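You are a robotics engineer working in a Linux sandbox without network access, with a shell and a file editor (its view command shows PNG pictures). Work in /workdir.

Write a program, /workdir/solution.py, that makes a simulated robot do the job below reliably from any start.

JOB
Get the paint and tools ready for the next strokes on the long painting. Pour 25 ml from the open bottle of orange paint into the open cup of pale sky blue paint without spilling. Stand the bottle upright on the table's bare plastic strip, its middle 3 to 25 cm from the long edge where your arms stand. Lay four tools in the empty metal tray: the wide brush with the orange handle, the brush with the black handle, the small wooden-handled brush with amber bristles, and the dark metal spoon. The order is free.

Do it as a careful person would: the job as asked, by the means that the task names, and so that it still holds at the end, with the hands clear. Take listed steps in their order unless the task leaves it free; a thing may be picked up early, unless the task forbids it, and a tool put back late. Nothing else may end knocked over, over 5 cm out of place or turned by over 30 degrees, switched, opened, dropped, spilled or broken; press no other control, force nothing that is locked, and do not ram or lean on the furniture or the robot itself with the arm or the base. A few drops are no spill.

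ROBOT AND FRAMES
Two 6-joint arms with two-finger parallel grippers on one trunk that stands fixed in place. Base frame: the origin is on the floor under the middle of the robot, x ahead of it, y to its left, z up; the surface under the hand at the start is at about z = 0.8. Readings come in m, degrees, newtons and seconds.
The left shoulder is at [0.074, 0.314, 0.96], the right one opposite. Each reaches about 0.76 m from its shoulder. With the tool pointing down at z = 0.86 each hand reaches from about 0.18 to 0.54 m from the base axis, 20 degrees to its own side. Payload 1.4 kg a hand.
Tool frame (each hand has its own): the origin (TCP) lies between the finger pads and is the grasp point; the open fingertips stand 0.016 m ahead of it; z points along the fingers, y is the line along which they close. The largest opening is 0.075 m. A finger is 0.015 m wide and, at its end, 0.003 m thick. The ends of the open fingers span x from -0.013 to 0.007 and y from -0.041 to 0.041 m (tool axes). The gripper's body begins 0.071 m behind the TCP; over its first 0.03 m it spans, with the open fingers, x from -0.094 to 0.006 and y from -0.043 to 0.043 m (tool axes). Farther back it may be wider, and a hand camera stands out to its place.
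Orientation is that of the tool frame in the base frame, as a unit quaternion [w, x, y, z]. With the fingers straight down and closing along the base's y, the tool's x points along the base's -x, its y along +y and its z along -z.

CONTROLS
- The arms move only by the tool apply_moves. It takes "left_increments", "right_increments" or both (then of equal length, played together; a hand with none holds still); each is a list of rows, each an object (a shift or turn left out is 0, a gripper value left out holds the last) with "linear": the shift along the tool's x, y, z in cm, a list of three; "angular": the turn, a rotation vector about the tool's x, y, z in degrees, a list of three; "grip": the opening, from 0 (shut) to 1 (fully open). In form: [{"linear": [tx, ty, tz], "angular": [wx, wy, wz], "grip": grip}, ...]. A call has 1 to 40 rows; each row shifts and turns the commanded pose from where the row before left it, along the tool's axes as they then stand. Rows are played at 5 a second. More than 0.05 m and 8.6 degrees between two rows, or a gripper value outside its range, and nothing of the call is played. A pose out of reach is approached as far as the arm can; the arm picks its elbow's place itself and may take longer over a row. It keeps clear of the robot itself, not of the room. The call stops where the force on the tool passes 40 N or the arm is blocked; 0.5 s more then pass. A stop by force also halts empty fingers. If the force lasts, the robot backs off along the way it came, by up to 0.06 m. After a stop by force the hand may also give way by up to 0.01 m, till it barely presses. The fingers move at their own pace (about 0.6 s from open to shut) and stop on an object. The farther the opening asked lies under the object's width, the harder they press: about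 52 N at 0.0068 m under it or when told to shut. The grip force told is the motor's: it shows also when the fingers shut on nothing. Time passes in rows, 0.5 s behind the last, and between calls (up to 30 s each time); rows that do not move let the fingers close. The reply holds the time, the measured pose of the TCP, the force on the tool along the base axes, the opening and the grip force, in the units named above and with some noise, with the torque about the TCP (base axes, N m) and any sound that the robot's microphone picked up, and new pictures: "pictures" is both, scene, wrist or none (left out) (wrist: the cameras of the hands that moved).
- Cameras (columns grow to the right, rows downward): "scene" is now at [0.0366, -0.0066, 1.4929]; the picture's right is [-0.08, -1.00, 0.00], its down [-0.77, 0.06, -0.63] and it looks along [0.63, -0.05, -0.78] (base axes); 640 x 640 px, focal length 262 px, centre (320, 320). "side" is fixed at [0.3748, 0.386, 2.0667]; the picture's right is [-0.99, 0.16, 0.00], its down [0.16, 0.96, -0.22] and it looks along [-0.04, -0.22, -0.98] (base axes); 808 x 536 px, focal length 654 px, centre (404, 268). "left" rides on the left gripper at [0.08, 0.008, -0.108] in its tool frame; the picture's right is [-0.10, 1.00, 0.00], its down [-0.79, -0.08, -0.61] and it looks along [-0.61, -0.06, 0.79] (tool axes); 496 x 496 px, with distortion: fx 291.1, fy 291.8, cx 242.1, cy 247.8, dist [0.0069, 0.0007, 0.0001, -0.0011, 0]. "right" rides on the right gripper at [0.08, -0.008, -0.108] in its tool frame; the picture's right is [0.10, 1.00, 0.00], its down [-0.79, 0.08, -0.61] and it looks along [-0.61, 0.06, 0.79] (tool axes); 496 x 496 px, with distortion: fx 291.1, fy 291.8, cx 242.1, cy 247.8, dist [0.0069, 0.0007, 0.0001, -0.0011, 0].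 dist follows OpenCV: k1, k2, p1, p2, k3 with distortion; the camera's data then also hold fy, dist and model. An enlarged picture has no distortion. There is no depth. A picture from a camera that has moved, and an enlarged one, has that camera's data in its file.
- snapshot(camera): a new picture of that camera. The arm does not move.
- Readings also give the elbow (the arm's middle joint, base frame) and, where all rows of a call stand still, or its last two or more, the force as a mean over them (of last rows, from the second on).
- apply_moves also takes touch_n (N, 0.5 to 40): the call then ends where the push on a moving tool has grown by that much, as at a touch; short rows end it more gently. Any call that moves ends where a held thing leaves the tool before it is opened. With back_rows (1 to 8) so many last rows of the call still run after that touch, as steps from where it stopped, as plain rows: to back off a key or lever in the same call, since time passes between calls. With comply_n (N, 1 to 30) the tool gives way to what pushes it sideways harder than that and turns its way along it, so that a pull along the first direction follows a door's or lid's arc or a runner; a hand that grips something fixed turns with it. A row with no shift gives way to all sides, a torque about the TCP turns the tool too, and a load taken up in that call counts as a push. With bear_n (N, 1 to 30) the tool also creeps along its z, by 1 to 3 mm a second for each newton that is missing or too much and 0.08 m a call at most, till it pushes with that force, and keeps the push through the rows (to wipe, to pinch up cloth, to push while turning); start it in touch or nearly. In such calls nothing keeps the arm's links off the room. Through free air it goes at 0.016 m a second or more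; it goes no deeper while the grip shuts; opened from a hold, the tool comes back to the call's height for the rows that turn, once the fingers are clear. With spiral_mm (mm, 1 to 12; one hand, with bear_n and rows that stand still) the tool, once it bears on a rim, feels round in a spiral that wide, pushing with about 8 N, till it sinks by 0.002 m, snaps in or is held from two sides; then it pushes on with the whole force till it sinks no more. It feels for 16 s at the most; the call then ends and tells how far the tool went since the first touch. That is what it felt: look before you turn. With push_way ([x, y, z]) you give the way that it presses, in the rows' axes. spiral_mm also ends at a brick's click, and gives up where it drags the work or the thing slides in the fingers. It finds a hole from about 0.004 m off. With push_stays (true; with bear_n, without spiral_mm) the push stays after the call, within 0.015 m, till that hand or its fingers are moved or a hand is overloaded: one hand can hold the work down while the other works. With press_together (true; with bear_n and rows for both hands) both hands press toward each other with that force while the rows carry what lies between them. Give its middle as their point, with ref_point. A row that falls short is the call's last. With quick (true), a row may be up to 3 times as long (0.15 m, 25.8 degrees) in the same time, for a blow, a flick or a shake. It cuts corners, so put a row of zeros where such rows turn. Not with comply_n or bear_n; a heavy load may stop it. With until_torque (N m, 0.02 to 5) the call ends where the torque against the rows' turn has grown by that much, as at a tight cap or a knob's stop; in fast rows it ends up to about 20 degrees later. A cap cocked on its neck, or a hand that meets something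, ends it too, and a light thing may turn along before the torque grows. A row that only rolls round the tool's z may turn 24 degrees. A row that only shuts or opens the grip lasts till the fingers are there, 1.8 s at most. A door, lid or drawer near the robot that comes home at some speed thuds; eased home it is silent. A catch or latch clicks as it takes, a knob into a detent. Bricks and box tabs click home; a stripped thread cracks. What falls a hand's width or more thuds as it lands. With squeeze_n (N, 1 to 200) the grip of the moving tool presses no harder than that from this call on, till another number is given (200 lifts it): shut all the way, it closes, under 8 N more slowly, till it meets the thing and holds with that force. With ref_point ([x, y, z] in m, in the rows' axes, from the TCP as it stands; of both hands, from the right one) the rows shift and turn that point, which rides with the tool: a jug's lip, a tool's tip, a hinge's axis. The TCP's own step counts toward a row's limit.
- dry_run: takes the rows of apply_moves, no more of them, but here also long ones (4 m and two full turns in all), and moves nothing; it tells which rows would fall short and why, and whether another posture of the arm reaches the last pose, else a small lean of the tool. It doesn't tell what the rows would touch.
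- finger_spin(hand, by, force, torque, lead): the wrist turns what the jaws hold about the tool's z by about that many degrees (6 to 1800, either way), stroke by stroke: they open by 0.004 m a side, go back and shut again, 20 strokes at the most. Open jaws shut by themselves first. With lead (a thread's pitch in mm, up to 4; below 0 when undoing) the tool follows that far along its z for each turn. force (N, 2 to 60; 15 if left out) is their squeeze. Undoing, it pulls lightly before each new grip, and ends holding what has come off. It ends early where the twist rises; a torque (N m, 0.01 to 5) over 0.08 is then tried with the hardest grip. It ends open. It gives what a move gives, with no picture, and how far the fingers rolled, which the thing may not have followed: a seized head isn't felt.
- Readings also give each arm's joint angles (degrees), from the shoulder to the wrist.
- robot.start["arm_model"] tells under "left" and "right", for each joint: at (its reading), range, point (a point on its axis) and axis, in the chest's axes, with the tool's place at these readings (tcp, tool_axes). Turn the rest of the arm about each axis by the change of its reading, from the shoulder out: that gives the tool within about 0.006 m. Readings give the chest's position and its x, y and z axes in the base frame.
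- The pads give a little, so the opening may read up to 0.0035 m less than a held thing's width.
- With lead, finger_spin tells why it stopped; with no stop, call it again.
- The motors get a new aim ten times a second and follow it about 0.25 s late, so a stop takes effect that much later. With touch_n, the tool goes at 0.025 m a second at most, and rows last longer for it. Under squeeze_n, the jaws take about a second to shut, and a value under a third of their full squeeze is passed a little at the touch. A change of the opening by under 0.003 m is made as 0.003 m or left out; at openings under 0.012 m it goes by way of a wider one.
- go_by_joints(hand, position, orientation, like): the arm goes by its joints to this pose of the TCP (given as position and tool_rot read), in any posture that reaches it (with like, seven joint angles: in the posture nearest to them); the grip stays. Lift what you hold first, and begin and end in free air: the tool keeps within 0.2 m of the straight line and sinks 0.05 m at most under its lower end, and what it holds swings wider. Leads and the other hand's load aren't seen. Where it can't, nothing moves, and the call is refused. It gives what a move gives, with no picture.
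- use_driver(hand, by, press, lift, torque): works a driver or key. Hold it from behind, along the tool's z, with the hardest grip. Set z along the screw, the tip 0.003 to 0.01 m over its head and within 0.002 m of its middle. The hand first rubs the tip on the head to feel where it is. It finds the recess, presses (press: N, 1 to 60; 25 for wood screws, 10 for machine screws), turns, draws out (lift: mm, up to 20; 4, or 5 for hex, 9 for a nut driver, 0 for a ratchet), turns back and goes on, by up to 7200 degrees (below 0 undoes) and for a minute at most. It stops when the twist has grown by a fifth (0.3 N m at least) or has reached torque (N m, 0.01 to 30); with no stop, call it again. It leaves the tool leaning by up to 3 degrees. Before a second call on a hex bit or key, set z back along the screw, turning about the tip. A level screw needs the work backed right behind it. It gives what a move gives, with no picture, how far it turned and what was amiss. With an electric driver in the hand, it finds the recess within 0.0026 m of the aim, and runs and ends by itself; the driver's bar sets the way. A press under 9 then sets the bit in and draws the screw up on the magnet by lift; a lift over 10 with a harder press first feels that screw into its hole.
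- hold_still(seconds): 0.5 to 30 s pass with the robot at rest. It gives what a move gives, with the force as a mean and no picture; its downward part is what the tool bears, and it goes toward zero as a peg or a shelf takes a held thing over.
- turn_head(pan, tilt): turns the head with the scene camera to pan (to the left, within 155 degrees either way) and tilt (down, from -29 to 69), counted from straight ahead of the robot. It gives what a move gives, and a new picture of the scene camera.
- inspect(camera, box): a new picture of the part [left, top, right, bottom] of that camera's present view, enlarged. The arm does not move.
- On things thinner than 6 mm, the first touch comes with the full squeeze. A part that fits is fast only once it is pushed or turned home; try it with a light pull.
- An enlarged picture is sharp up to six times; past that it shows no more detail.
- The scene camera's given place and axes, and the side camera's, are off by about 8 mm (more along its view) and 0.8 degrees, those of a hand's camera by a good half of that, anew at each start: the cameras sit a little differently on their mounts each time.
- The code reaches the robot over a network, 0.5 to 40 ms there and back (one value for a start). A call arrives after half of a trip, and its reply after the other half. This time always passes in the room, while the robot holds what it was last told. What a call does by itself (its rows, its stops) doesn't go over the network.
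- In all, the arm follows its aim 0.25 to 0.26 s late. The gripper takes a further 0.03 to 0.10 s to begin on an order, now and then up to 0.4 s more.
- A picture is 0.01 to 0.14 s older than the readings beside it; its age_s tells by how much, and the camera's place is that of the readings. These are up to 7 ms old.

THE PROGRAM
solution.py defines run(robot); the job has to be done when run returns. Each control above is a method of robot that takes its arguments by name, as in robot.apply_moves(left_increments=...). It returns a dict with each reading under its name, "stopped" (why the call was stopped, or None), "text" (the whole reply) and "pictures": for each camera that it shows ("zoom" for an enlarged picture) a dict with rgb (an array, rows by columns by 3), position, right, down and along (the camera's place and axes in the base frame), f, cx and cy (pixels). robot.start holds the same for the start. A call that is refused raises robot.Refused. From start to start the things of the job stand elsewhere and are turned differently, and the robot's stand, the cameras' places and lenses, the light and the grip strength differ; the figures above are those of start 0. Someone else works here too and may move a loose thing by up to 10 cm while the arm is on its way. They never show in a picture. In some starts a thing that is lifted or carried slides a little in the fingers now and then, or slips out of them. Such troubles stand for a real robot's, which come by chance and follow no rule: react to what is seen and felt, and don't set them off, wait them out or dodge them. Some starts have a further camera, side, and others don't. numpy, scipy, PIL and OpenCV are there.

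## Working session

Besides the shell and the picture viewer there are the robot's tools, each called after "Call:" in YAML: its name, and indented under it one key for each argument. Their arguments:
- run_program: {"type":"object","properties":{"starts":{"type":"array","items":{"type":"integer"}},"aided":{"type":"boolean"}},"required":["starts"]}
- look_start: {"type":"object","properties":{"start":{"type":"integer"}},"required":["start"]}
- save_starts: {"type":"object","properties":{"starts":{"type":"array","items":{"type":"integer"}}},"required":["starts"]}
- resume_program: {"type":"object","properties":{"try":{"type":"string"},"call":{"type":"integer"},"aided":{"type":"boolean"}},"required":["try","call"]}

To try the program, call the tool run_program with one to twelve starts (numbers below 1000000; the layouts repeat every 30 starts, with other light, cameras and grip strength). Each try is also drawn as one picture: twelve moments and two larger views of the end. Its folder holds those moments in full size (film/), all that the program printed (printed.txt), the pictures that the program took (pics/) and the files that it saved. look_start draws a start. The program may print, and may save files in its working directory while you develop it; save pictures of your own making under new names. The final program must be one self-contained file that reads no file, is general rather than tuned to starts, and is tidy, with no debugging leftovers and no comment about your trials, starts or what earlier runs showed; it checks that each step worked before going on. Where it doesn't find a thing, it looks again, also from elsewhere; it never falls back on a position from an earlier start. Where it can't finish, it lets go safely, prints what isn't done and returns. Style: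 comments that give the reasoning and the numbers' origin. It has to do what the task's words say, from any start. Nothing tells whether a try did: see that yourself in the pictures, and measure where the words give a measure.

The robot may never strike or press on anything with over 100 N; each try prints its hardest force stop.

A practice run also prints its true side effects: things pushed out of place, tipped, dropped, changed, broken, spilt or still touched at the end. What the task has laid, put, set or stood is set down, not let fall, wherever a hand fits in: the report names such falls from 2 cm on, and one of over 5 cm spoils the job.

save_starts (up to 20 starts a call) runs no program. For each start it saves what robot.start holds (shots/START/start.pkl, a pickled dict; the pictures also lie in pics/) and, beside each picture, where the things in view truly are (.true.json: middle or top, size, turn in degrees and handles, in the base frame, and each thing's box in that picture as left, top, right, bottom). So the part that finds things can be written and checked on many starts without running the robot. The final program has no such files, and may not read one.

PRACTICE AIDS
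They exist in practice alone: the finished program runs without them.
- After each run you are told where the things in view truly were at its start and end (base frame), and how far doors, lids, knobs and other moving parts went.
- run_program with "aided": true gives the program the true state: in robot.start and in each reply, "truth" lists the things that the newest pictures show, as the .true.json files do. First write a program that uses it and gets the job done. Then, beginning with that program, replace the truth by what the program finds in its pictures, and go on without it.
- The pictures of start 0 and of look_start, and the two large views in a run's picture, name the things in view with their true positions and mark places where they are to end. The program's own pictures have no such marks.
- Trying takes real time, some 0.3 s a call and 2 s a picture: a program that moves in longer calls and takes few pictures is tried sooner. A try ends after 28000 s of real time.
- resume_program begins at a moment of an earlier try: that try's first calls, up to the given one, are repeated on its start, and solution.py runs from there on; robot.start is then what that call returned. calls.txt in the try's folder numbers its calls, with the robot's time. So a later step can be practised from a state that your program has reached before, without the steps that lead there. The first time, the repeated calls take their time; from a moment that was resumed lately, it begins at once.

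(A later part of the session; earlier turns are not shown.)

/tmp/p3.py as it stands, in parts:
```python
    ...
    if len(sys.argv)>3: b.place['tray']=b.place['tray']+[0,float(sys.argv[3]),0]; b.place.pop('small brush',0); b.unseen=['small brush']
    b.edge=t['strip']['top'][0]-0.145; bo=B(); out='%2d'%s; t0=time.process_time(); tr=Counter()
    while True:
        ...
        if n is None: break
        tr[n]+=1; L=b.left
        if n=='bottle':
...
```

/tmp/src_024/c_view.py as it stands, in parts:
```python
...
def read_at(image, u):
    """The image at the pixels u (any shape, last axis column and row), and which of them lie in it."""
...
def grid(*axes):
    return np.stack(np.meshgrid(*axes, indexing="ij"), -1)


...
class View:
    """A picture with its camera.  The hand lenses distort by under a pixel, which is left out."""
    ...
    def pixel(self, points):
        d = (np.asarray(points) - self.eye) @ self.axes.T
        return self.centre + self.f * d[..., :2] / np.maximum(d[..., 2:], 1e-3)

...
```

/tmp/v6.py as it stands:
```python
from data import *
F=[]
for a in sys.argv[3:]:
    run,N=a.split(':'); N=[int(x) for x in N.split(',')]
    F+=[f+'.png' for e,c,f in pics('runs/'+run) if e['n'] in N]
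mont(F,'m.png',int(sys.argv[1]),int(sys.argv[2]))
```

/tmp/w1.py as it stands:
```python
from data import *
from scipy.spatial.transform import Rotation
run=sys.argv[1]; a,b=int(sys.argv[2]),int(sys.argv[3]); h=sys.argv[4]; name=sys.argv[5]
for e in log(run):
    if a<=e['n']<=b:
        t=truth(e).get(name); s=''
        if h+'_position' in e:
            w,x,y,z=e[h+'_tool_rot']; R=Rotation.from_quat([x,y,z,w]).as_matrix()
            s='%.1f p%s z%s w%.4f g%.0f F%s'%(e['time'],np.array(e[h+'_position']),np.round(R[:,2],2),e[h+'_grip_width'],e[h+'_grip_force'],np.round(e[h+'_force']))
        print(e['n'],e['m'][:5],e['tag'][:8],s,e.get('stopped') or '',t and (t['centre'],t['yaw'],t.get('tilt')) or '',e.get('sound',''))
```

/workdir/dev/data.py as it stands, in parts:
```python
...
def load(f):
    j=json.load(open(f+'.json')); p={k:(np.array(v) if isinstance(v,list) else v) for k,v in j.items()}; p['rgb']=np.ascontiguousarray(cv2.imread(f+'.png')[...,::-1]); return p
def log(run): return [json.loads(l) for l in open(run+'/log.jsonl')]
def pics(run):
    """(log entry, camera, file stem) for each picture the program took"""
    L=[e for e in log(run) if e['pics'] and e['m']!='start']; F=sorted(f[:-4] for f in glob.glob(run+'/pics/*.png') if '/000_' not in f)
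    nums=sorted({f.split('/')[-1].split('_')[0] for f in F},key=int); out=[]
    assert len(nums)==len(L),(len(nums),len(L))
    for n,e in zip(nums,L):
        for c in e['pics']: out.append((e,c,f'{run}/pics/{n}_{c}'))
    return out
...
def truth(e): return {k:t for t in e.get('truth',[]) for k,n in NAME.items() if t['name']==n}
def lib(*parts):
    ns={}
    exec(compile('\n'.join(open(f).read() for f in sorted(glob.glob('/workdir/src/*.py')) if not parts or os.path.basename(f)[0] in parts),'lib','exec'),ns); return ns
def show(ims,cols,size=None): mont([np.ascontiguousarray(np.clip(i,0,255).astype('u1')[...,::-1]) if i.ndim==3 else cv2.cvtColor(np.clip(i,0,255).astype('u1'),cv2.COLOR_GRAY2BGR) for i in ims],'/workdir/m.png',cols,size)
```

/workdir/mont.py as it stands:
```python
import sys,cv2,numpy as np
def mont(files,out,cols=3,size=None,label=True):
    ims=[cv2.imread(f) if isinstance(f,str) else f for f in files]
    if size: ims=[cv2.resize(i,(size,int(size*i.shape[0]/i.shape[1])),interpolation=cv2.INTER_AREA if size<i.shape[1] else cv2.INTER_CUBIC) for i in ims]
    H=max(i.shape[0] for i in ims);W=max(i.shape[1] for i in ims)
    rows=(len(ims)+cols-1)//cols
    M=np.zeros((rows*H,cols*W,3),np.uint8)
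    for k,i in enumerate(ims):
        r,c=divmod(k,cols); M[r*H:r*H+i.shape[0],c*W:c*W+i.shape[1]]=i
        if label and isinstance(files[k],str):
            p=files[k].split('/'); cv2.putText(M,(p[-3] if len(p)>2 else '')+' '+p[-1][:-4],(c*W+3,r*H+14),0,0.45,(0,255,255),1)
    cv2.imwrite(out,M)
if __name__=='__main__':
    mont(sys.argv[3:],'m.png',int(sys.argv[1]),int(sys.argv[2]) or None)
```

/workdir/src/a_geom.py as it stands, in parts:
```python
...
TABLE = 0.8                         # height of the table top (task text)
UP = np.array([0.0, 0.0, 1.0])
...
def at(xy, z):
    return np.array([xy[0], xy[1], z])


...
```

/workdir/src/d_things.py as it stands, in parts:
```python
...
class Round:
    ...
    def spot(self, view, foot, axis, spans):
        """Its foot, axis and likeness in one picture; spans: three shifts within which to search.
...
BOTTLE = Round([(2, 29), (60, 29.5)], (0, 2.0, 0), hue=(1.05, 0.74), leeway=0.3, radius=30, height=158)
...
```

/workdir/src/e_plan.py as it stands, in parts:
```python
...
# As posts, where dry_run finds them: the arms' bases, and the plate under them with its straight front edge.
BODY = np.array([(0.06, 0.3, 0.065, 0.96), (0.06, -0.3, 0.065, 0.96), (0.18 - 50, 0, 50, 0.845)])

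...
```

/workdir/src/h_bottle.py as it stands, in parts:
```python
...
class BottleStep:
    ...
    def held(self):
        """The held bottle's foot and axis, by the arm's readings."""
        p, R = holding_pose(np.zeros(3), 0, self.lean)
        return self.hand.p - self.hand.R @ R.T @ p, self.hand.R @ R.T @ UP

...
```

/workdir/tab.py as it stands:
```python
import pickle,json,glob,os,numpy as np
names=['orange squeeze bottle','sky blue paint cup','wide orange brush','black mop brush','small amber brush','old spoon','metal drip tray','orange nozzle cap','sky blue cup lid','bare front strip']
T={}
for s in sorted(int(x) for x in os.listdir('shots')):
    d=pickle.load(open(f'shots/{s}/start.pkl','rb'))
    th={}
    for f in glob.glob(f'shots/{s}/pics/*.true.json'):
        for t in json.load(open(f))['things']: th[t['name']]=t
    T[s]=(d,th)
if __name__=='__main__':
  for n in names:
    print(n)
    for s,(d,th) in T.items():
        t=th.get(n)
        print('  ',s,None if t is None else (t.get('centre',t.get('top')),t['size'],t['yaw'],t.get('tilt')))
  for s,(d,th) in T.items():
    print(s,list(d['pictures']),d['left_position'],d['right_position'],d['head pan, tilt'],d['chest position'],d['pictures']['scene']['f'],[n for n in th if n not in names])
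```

```bash
cd /workdir; sed -i 's/(0.06, 0.3, 0.065, 0.96), (0.06, -0.3, 0.065, 0.96)/(0.06, 0.3, 0.07, 0.96), (0.06, -0.3, 0.07, 0.96)/' src/e_plan.py; sed -i 's/tr=Counter()/tr=defaultdict(list)/; s/tr\[n\]+=1/tr[n].append(st)/' /tmp/p3.py; (./py /tmp/p3.py 1 0.01 > /tmp/o1.txt &  python3 - <<'E'
E
sed -n '/NEXT bottle/,$p' runs/027_start43/notes.txt | cut -c1-190 | head -32; wait); cat /tmp/o1.txt
```

```text
 218.4 #194 NEXT bottle  [0.465 0.339] TRUE [0.479, 0.34, 0.879] y-155.0 t0
 228.2 #199   bottle [ 4.975 -4.12  -3.298] 0.937 TRUE [0.479, 0.34, 0.879] y-155.0 t0
 231.7 #203   bottle [ 3.076 -2.783 -1.274] 0.924 TRUE [0.479, 0.34, 0.879] y-155.0 t0
 234.1 #206   bottle [ 2.038 -5.324 -0.044] 0.848 TRUE [0.479, 0.34, 0.879] y-155.0 t0
 239.8 #213   taken 0.056 69 [19.402 -6.774 -4.616]
 247.7 #215   SLID 81.349 TRUE [0.504, 0.292, 0.937] y154.0 t37 40
 250.8 #219   cup [ 0.106 -0.177] 0.961 TRUE [0.52, 0.21, 0.847] y-90.0 t0
 250.8 #219   bottle [ -0.933 -17.21  -10.325] 0.393 TRUE [0.518, 0.285, 0.943] y147.0 t21
 250.8 #219   !! line_up the held bottle doesn't show
 250.8 #219   stand 0.244 ([0.379 0.07 ] -15.800) 0.990
 262.0 #222   SLID 74.982 TRUE [0.382, 0.078, 0.883] y-160.0 t14 40
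 262.0 #222   stand 0.244 ([0.379 0.07 ] -15.800) 0.990
 304.4 #238   stood TRUE [0.416, 0.062, 0.879] y-159.0 t0
 304.4 #238   !! run the held bottle doesn't show
 308.8 #242 locate tray.96 bo.78 wi.86 bl.79 sm.93 sp.78 cup.97 unseen () cap [0.382 0.488]
 308.8 #242 NEXT bottle  [0.402 0.064] TRUE [0.416, 0.062, 0.879] y-159.0 t0
 319.9 #246   bottle [-8.744  5.454 -1.085] 0.929 TRUE [0.416, 0.062, 0.879] y-159.0 t0
 325.0 #252   bottle [-0.479 -2.716  0.497] 0.937 TRUE [0.416, 0.062, 0.879] y-159.0 t0
 329.6 #258   bottle [ 1.437 -2.845 -0.222] 0.930 TRUE [0.416, 0.062, 0.879] y-159.0 t0
 333.2 #262   taken 0.059 69 [11.615 -6.88  -0.809]
 343.8 #269   cup [ 0.228 -0.089] 0.966 TRUE [0.52, 0.21, 0.847] y-90.0 t0
 343.8 #269   bottle [ 2.482 -5.002 -0.713] 0.852 TRUE [0.512, 0.262, 0.964] y171.0 t41
 343.8 #269   line_up 40 True [ 9.789 -0.142  1.365]
 351.2 #272   search 0.788
 351.2 #274   zero True [ 0.161 -0.485 -0.958  0.01 ] 59.300
 354.3 #279   cup [2.61  3.683] 0.801 TRUE [0.52, 0.21, 0.847] y-90.0 t0
 354.3 #279   bottle [ 0.998 -0.521  0.512] 0.702 TRUE [0.51, 0.275, 0.953] y173.0 t52
 354.3 #279   line_up 52 True [9.661 1.405 2.139]
 392.2 #400   pour 54.0:-2.6 55.5:-3.0 57.0:-2.6 58.5:-2.8 60.0:-2.6 61.5:-2.6 63.0:-3.0 64.5:-2.6 66.0:-2.6 66.6:-3.0 67.2:-2.6 67.8:-2.6 68.4:-3.0 69.0:-2.8 69.6:-2.6 70.2:-2.6 70.8:-2.6 7
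 395.3 #405   pour 63.9:25.4 63.9:25.0 63.9:25.0
 402.3 #407   stand 0.244 ([0.379 0.32 ] 33.589) 0.998
 454.6 #428   stood TRUE [0.393, 0.316, 0.879] y-91.0 t0
 0 wiR c28 r-12 R-12| blR c24| smR c70| spL c82| B c47 l69 e31 True w5 0.13| [] 4s
 1 wiL c22| smR c95| spL c26| blL c8 r-12 R-12| B c59 l69 e11 True w5 0.13| [] 4s
 2 wiL c35| blR c24| smR c83| spL c53| B c34 l69 e33 True w5 0.13| [] 5s
 3 wiR c17| blR c27| smR c82| spR c102| B c14 l69 e21 True w5 0.13| [] 5s
 4 wiR c34| blR c24| smR c62| spL c21 R10| B c48 l69 e10 True w5 0.13| [] 11s
 5 wiL c35| blL c13| smR c54| spL c9| B c62 l69 e17 True w5 0.15| [] 4s
 6 wiR c49| blR c25| smR c19| spL c45 R10| B c16 l69 e20 True w5 0.13| [] 5s
 7 wiL c30 R20| blR c59| smR c71| spL c74| B c48 l69 e21 True w5 0.13| [] 7s
 8 wiL c34| blR c32| smR c53| spL c11 R10| B c55 l69 e9 True w5 0.13| [] 7s
 9 wiR c27| blR c22| smR c33| spL c40| B c51 l69 e16 True w5 0.13| [] 3s
10 wiL c28 R-10| blR c24| smR c94| spL c12 R20| B c35 l69 e28 True w5 0.13| [] 7s
11 wiL c22| blR c21| smR c79| spL c9 r-12 R-12| B c42 l69 e9 True w5 0.13| [] 3s
12 wiL c22| blR c24| smR c48| spL c29| B c66 l69 e8 True w5 0.13| [] 3s
13 wiL c22 R20| blR c15| smR c80| spL c46 R-20| B c51 l69 e14 True w5 0.13| [] 7s
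14 wiR c24 r-12 R-12 ALT| blR c43| smR c19| spL c96| B c59 l69 e21 True w5 0.13| [] 5s
15 wiL c21| blL c30| smR c34| spL c24| B c41 l69 e24 True w5 0.13| [] 3s
16 wiL c34| blR c24| smR c26| spL c55| B c69 l69 e10 True w5 0.13| [] 4s
17 wiL c26| blR c19| smR c25| spL c48| B c45 l69 e14 True w5 0.13| [] 4s
18 wiR c31| smR c55| spL c21 R10| B c108 l69 e9 True w5 0.13| blR c7| [] 5s
19 wiL c21| blR c25| smR c78| spL c24| B c35 l62 e12 True w5 0.13| [] 4s
20 wiL c23| blR c15| smR c69| spL c68| B c46 l69 e12 True w5 0.13| [] 4s
21 wiL c35| blR c28| smR c69| spL c61| B c26 l69 e33 True w5 0.13| [] 4s
22 wiL c35| blR c24| smR c108| spL c28| B c37 l69 e21 True w5 0.13| [] 4s
23 wiR c39| blR c13| smR c31| spL c45| B c12 l69 e11 True w5 0.13| [] 3s
24 wiR c35| blR c25| smR c35| spL c54 R10| B c29 l69 e11 True w5 0.13| [] 5s
25 wiR c19| blR c40| smR c81| spL c44 R10| B c25 l69 e24 True w5 0.13| [] 4s
26 wiR c20| blR c25| smR c48| spL c23 R-10| B c44 l69 e9 True w5 0.13| [] 4s
27 wiL c46 R20| blR c24| smR c65| spL c49| B c57 l69 e18 True w5 0.13| [] 5s
28 wiR c39| blR c19| smR c81| spL c63| B c37 l69 e26 True w5 0.13| [] 4s
29 wiL c33| blR c24| smR c79| spL c28| B c43 l69 e11 True w5 0.13| [] 3s
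```

```bash
cd /workdir; ./py /tmp/w1.py runs/027_start43 203 240 left bottle | cut -c1-170; ./py /tmp/v6.py 4 400 027_start43:206,212,215,219,222,224,225
```

```text
203 snaps take bot   ([0.479, 0.34, 0.879], -155.0, 0) 
204 apply take bot 232.5 p[0.4388 0.3393 0.8871] z[ 0.91 -0.06 -0.42] w0.0750 g0 F[-3. -0.  1.]  ([0.479, 0.34, 0.879], -155.0, 0) 
205 apply take bot 234.1 p[0.4843 0.3375 0.8812] z[ 0.93 -0.07 -0.36] w0.0750 g0 F[-3.  1.  2.]  ([0.479, 0.34, 0.879], -155.0, 0) 
206 snaps take bot   ([0.479, 0.34, 0.879], -155.0, 0) 
207 apply take bot 234.9 p[0.4892 0.336  0.8836] z[ 0.93 -0.08 -0.35] w0.0750 g0 F[-2.  0.  2.]  ([0.479, 0.34, 0.879], -155.0, 0) 
208 apply take bot 235.7 p[0.489  0.335  0.8827] z[ 0.93 -0.08 -0.35] w0.0750 g0 F[-1.  0.  3.]  ([0.479, 0.34, 0.879], -155.0, 0) 
209 apply take bot 236.4 p[0.4882 0.3342 0.8818] z[ 0.93 -0.09 -0.35] w0.0750 g0 F[0. 2. 4.]  ([0.479, 0.34, 0.879], -155.0, 0) 
210 apply take bot 237.1 p[0.4862 0.3348 0.8797] z[ 0.93 -0.09 -0.36] w0.0750 g0 F[ 4. -1. -0.]  ([0.479, 0.34, 0.879], -155.0, 0) 
211 apply take bot 238.5 p[0.4862 0.3349 0.8796] z[ 0.93 -0.09 -0.36] w0.0570 g40 F[-1.  0.  1.]  ([0.479, 0.336, 0.879], -154.0, 0) 
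212 snaps take bot   ([0.479, 0.336, 0.879], -154.0, 0) 
213 apply take bot 239.8 p[0.481  0.3339 0.9094] z[ 0.92 -0.09 -0.38] w0.0555 g34 F[-0.  1. -2.]  ([0.46, 0.336, 0.879], -146.0, 1) 
214 apply  247.7 p[0.5093 0.2565 0.95  ] z[ 0.3  -0.44 -0.85] w0.0549 g38 F[-7.  0. -5.]  ([0.504, 0.292, 0.937], 154.0, 37) 
215 snaps align 40   ([0.504, 0.292, 0.937], 154.0, 37) 
216 apply align 40 249.3 p[0.5094 0.2572 0.9411] z[ 0.31 -0.59 -0.74] w0.0548 g37 F[ 4. -0. -3.]  ([0.507, 0.285, 0.919], 148.0, 20) 
217 apply align 40 250.0 p[0.5177 0.257  0.9557] z[ 0.34 -0.6  -0.73] w0.0548 g36 F[-5. -2. -6.]  ([0.516, 0.285, 0.934], 147.0, 21) 
218 apply align 40 250.8 p[0.5192 0.2562 0.9653] z[ 0.36 -0.6  -0.72] w0.0548 g37 F[ 4. -0. -2.]  ([0.518, 0.285, 0.943], 147.0, 21) 
219 inspe align 40   ([0.518, 0.285, 0.943], 147.0, 21) 
220 apply stand 260.7 p[0.3467 0.0953 0.9555] z[ 0.92 -0.27 -0.27] w0.0548 g36 F[-4.  3. -4.]  ([0.333, 0.102, 0.919], -159.0, 17) 
221 apply stand 262.0 p[0.3967 0.0695 0.9184] z[ 0.91 -0.26 -0.32] w0.0548 g37 F[-5.  4. -2.]  ([0.382, 0.078, 0.883], -160.0, 14) 
222 snaps stand   ([0.382, 0.078, 0.883], -160.0, 14) 
223 apply stand 263.9 p[0.3967 0.0695 0.9185] z[ 0.91 -0.26 -0.32] w0.0548 g37 F[-3.  1. -2.]  ([0.382, 0.078, 0.883], -160.0, 14) 
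224 snaps stand   ([0.382, 0.078, 0.883], -160.0, 14) 
225 apply stand 264.6 p[0.4013 0.0628 0.9224] z[ 0.91 -0.26 -0.31] w0.0548 g37 F[-2.  3. -4.]  ([0.388, 0.072, 0.886], -159.0, 15) 
226 apply stand 265.4 p[0.4021 0.0628 0.9215] z[ 0.91 -0.26 -0.31] w0.0548 g36 F[-2.  1. -1.]  ([0.388, 0.07, 0.885], -159.0, 14) 
227 apply stand 266.1 p[0.402  0.0607 0.9226] z[ 0.92 -0.26 -0.3 ] w0.0548 g37 F[ 0.  1. -1.]  ([0.389, 0.069, 0.886], -158.0, 15) 
228 apply stand 266.8 p[0.4047 0.0594 0.9189] z[ 0.92 -0.26 -0.28] w0.0548 g37 F[-0. -0.  2.]  ([0.392, 0.066, 0.883], -158.0, 15) 
229 apply stand 267.6 p[0.4038 0.0603 0.9188] z[ 0.92 -0.27 -0.27] w0.0548 g37 F[ 1. -0.  4.]  ([0.392, 0.067, 0.883], -158.0, 16) 
230 apply stand 268.4 p[0.4056 0.0585 0.9193] z[ 0.93 -0.27 -0.26] w0.0548 g37 F[-0.  1.  3.]  ([0.394, 0.065, 0.883], -157.0, 17) 
231 apply stand 269.1 p[0.4071 0.0578 0.9191] z[ 0.93 -0.27 -0.25] w0.0548 g36 F[-0.  0.  4.]  ([0.396, 0.064, 0.883], -157.0, 17) 
232 apply stand 269.9 p[0.4088 0.0566 0.919 ] z[ 0.94 -0.27 -0.23] w0.0548 g37 F[-1. -0.  4.]  ([0.398, 0.062, 0.883], -157.0, 18) 
233 apply stand 270.6 p[0.4063 0.0589 0.9198] z[ 0.93 -0.26 -0.25] w0.0548 g38 F[ 2. -1. -4.]  ([0.395, 0.065, 0.883], -157.0, 17) 
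234 apply stand 271.5 p[0.4066 0.0588 0.9203] z[ 0.93 -0.26 -0.25] w0.0747 g0 F[ 1. -1. -3.]  ([0.416, 0.062, 0.879], -159.0, 0) 
235 apply stand 273.8 p[0.3122 0.0832 0.9169] z[ 0.89 -0.27 -0.36] w0.0747 g0 F[ 1.  4. -2.]  ([0.416, 0.062, 0.879], -159.0, 0) 
236 hold_  304.4 p[0.3116 0.0835 0.9163] z[ 0.89 -0.26 -0.37] w0.0747 g0 F[ 2.  0. -1.]  ([0.416, 0.062, 0.879], -159.0, 0) 
237 snaps b1   ([0.416, 0.062, 0.879], -159.0, 0) 
238 inspe b1   ([0.416, 0.062, 0.879], -159.0, 0) 
239 apply  308.8 p[0.1495 0.5187 1.0212] z[ 0.14  0.19 -0.97] w0.0747 g0 F[ 0. -3. -4.]  ([0.416, 0.062, 0.879], -159.0, 0) 
240 inspe survey   ([0.416, 0.062, 0.879], -159.0, 0) 
```

View /workdir/m.png

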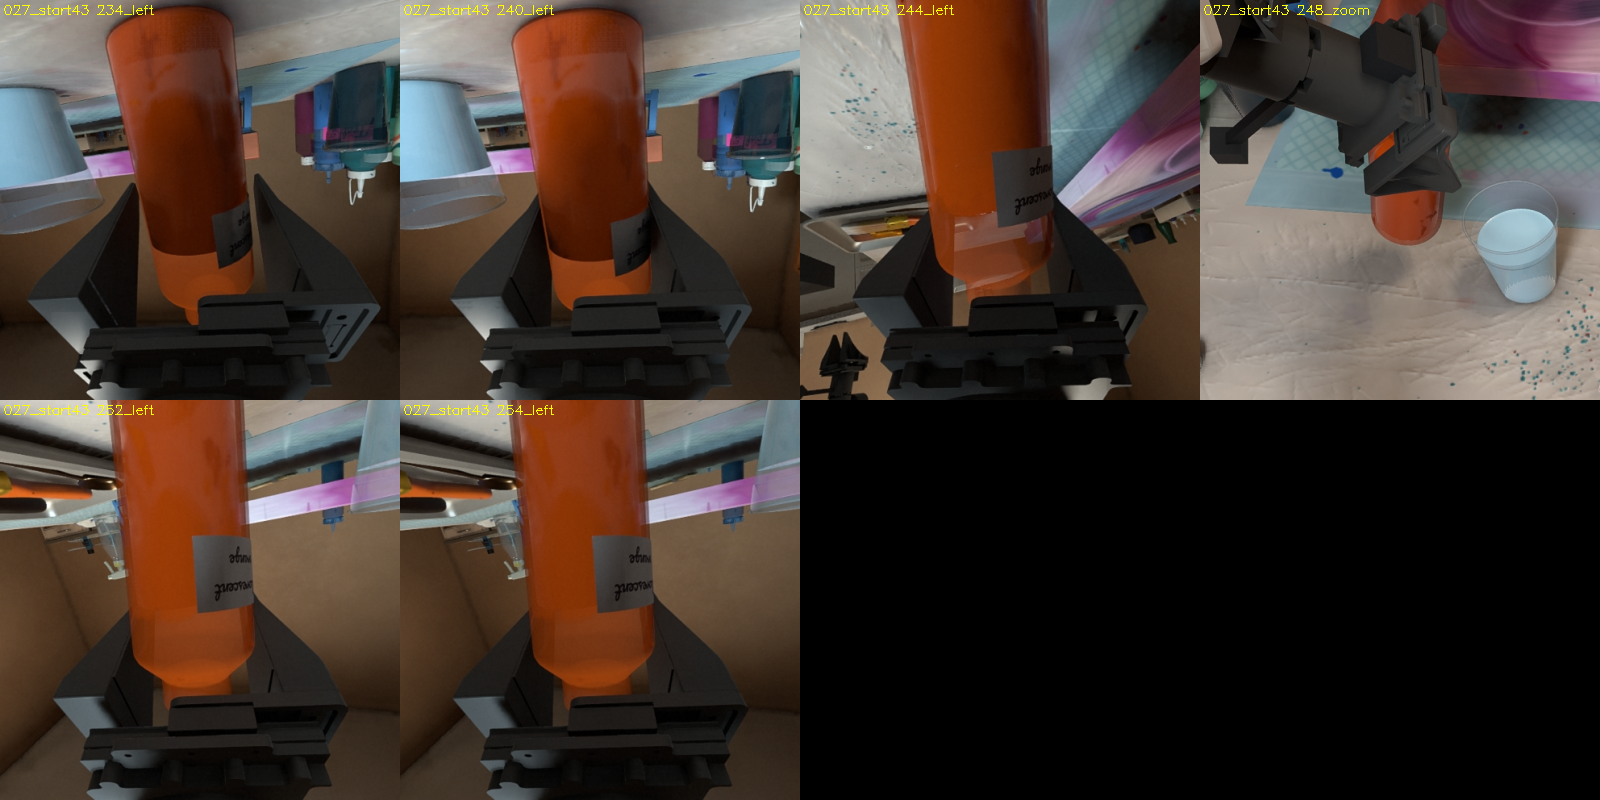

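```bash
cd /workdir; cat /tmp/s3.py | head -30; ./py /tmp/s3.py runs/027_* | tail; cat > /tmp/hb1.py <<'E'
from data import *
import pickle
S=[]
for run in sorted(glob.glob('runs/02[5-7]*')):
    if not os.path.exists(run+'/log.jsonl'): continue
    try: P=pics(run)
    except AssertionError: continue
    cur={};full={}
    for e in log(run): cur={**cur,**e}; full[e['n']]=cur
    k=0; was=False
    for e,c,f in P:
        e=full[e['n']]
        if c=='left' and 0.05<e['left_grip_width']<0.064 and e['left_grip_force']>20:
            if e['tag']=='take bottle': k+=1
            S.append(dict(run=run,k=k,f=f,e={a:b for a,b in e.items() if a!='truth'},t=truth(e).get('bottle')))
pickle.dump(S,open('/tmp/held.pk','wb')); print(len(S),sorted({(x['run'][5:],x['k']) for x in S}))
ims=[]
for r in ('027_start27','027_start44','027_start41'):
    Q=[x for x in S if r in x['run']]
    for i in (0,1,len(Q)-5,-1): ims.append(load(Q[i]['f'])['rgb'][:400,50:450])
show(ims,4,400)
E
./py /tmp/hb1.py
```

```text
from data import *
for run in sys.argv[1:]:
    if not os.path.exists(run+'/log.jsonl'): continue
    last={}; held=False
    for e in log(run):
        if 'left_position' in e: H=[(np.array(e[h+'_position']),e[h+'_grip_force']) for h in ('left','right')]
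        for t in e.get('truth',[]):
            if 'centre' not in t or 'riser' in t['name'] or 'leg' in t['name']: continue
            c=np.array(t['centre']); k=t['name']
            if sum(x['name']==k for x in e['truth'])>1: continue
            near=min([np.linalg.norm(p-c) for p,g in H if g>5] or [9])
            if k in last and np.linalg.norm(c-last[k][0])>0.012 and near>0.09 and last[k][1]>0.09:
                print(run,'#%d..%d'%(last[k][2],e['n']),e['tag'],k,last[k][0],c,'hand dist',[round(np.linalg.norm(p-c),2) for p,g in H])
            last[k]=(c,near,e['n'])
runs/027_start43 #31..32 carry wide brush absorbent pad [0.888 0.218 0.8  ] [ 0.871 -0.22   0.8  ] hand dist [np.float64(0.43), np.float64(0.82)]
runs/027_start43 #146..216 align 40 -87.4 20 69 absorbent pad [ 0.871 -0.22   0.8  ] [0.888 0.218 0.8  ] hand dist [np.float64(0.41), np.float64(1.07)]
358 [('025_start24', 0), ('025_start27', 0), ('025_start48', 0), ('025_start49', 0), ('027_start27', 1), ('027_start38', 1), ('027_start40', 1), ('027_start41', 1), ('027_start42', 1), ('027_start43', 1), ('027_start43', 2), ('027_start44', 1), ('027_start48', 1)]
```

View /workdir/m.png

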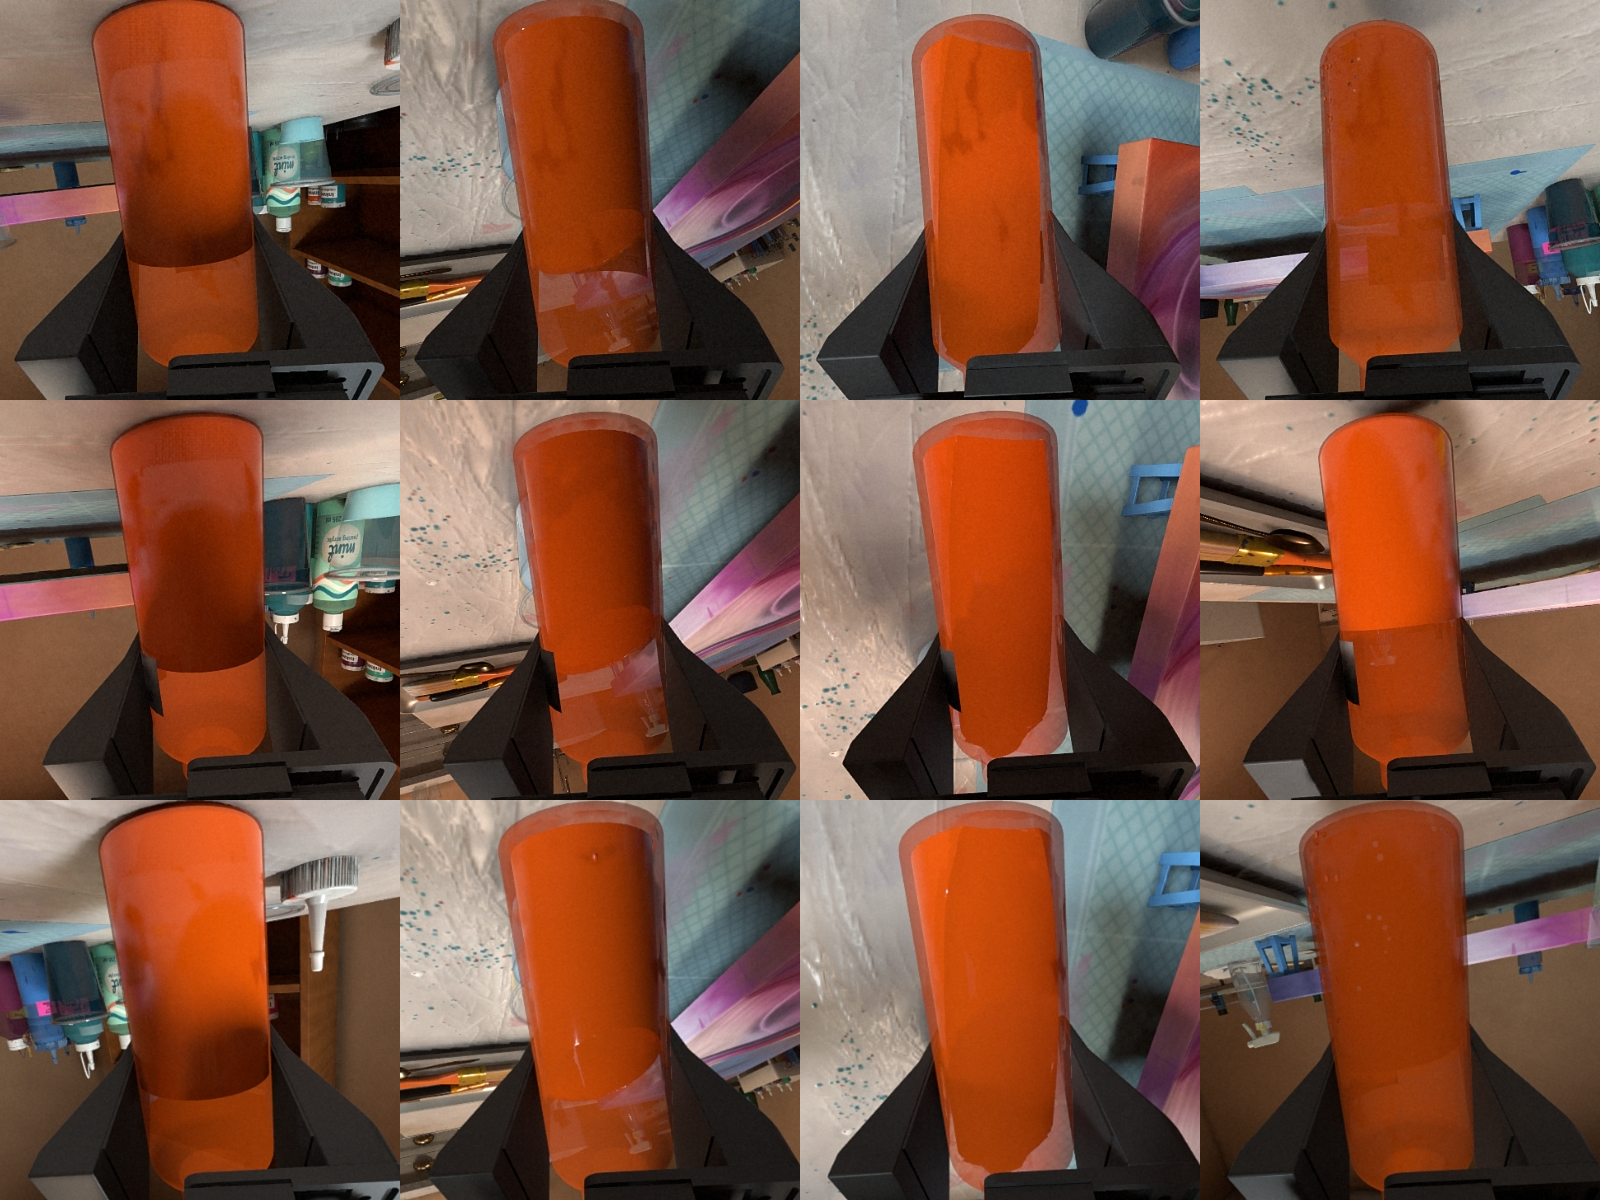

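```bash
cd /workdir; cat > /tmp/hb2.py <<'E'
from data import *
globals().update({k:v for k,v in lib().items() if k!='log'})
ims=[]
for run in ('runs/027_start41','runs/027_start44','runs/027_start42'):
  for e,c,f in pics(run):
    if e['tag']=='b1' and c=='zoom':
        v=View(load(f)); t=truth(e)['bottle']; foot,axis,s=BOTTLE.spot(v,at(t['centre'],TABLE),UP,np.diag([0.03,0.03,0.03]))
        side=np.cross(axis,v.eye-foot); side/=np.linalg.norm(side)
        G=grid(np.arange(0.17,-0.01,-0.00025),np.arange(-0.04,0.04,0.00025))
        im=read_at(v.rgb,v.pixel(foot+G[...,:1]*axis+G[...,1:]*side))[0].copy()
        for h in range(0,170,10): cv2.line(im,(0,(170-h)*4),(20,(170-h)*4),(0,255,0)); cv2.putText(im,str(h),(22,(170-h)*4+4),0,0.4,(0,255,0))
        for r in (-30,-18,18,30): cv2.line(im,(160+4*r,0),(160+4*r,30),(0,255,0))
        ims.append(im); print(s,(v.eye-foot).round(3),t)
show(ims,3,480)
E
./py /tmp/hb2.py
```

```text
0.886998137331631 [-0.22   0.038  0.084] {'name': 'orange squeeze bottle', 'centre': [0.379, 0.106, 0.879], 'size': [0.06, 0.06, 0.158], 'yaw': 28.0, 'tilt': 0, 'foot_top_z': [0.8, 0.958]}
0.9295322640422938 [-0.196  0.135  0.121] {'name': 'orange squeeze bottle', 'centre': [0.385, 0.047, 0.879], 'size': [0.06, 0.06, 0.158], 'yaw': -36.0, 'tilt': 0, 'foot_top_z': [0.8, 0.958]}
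```

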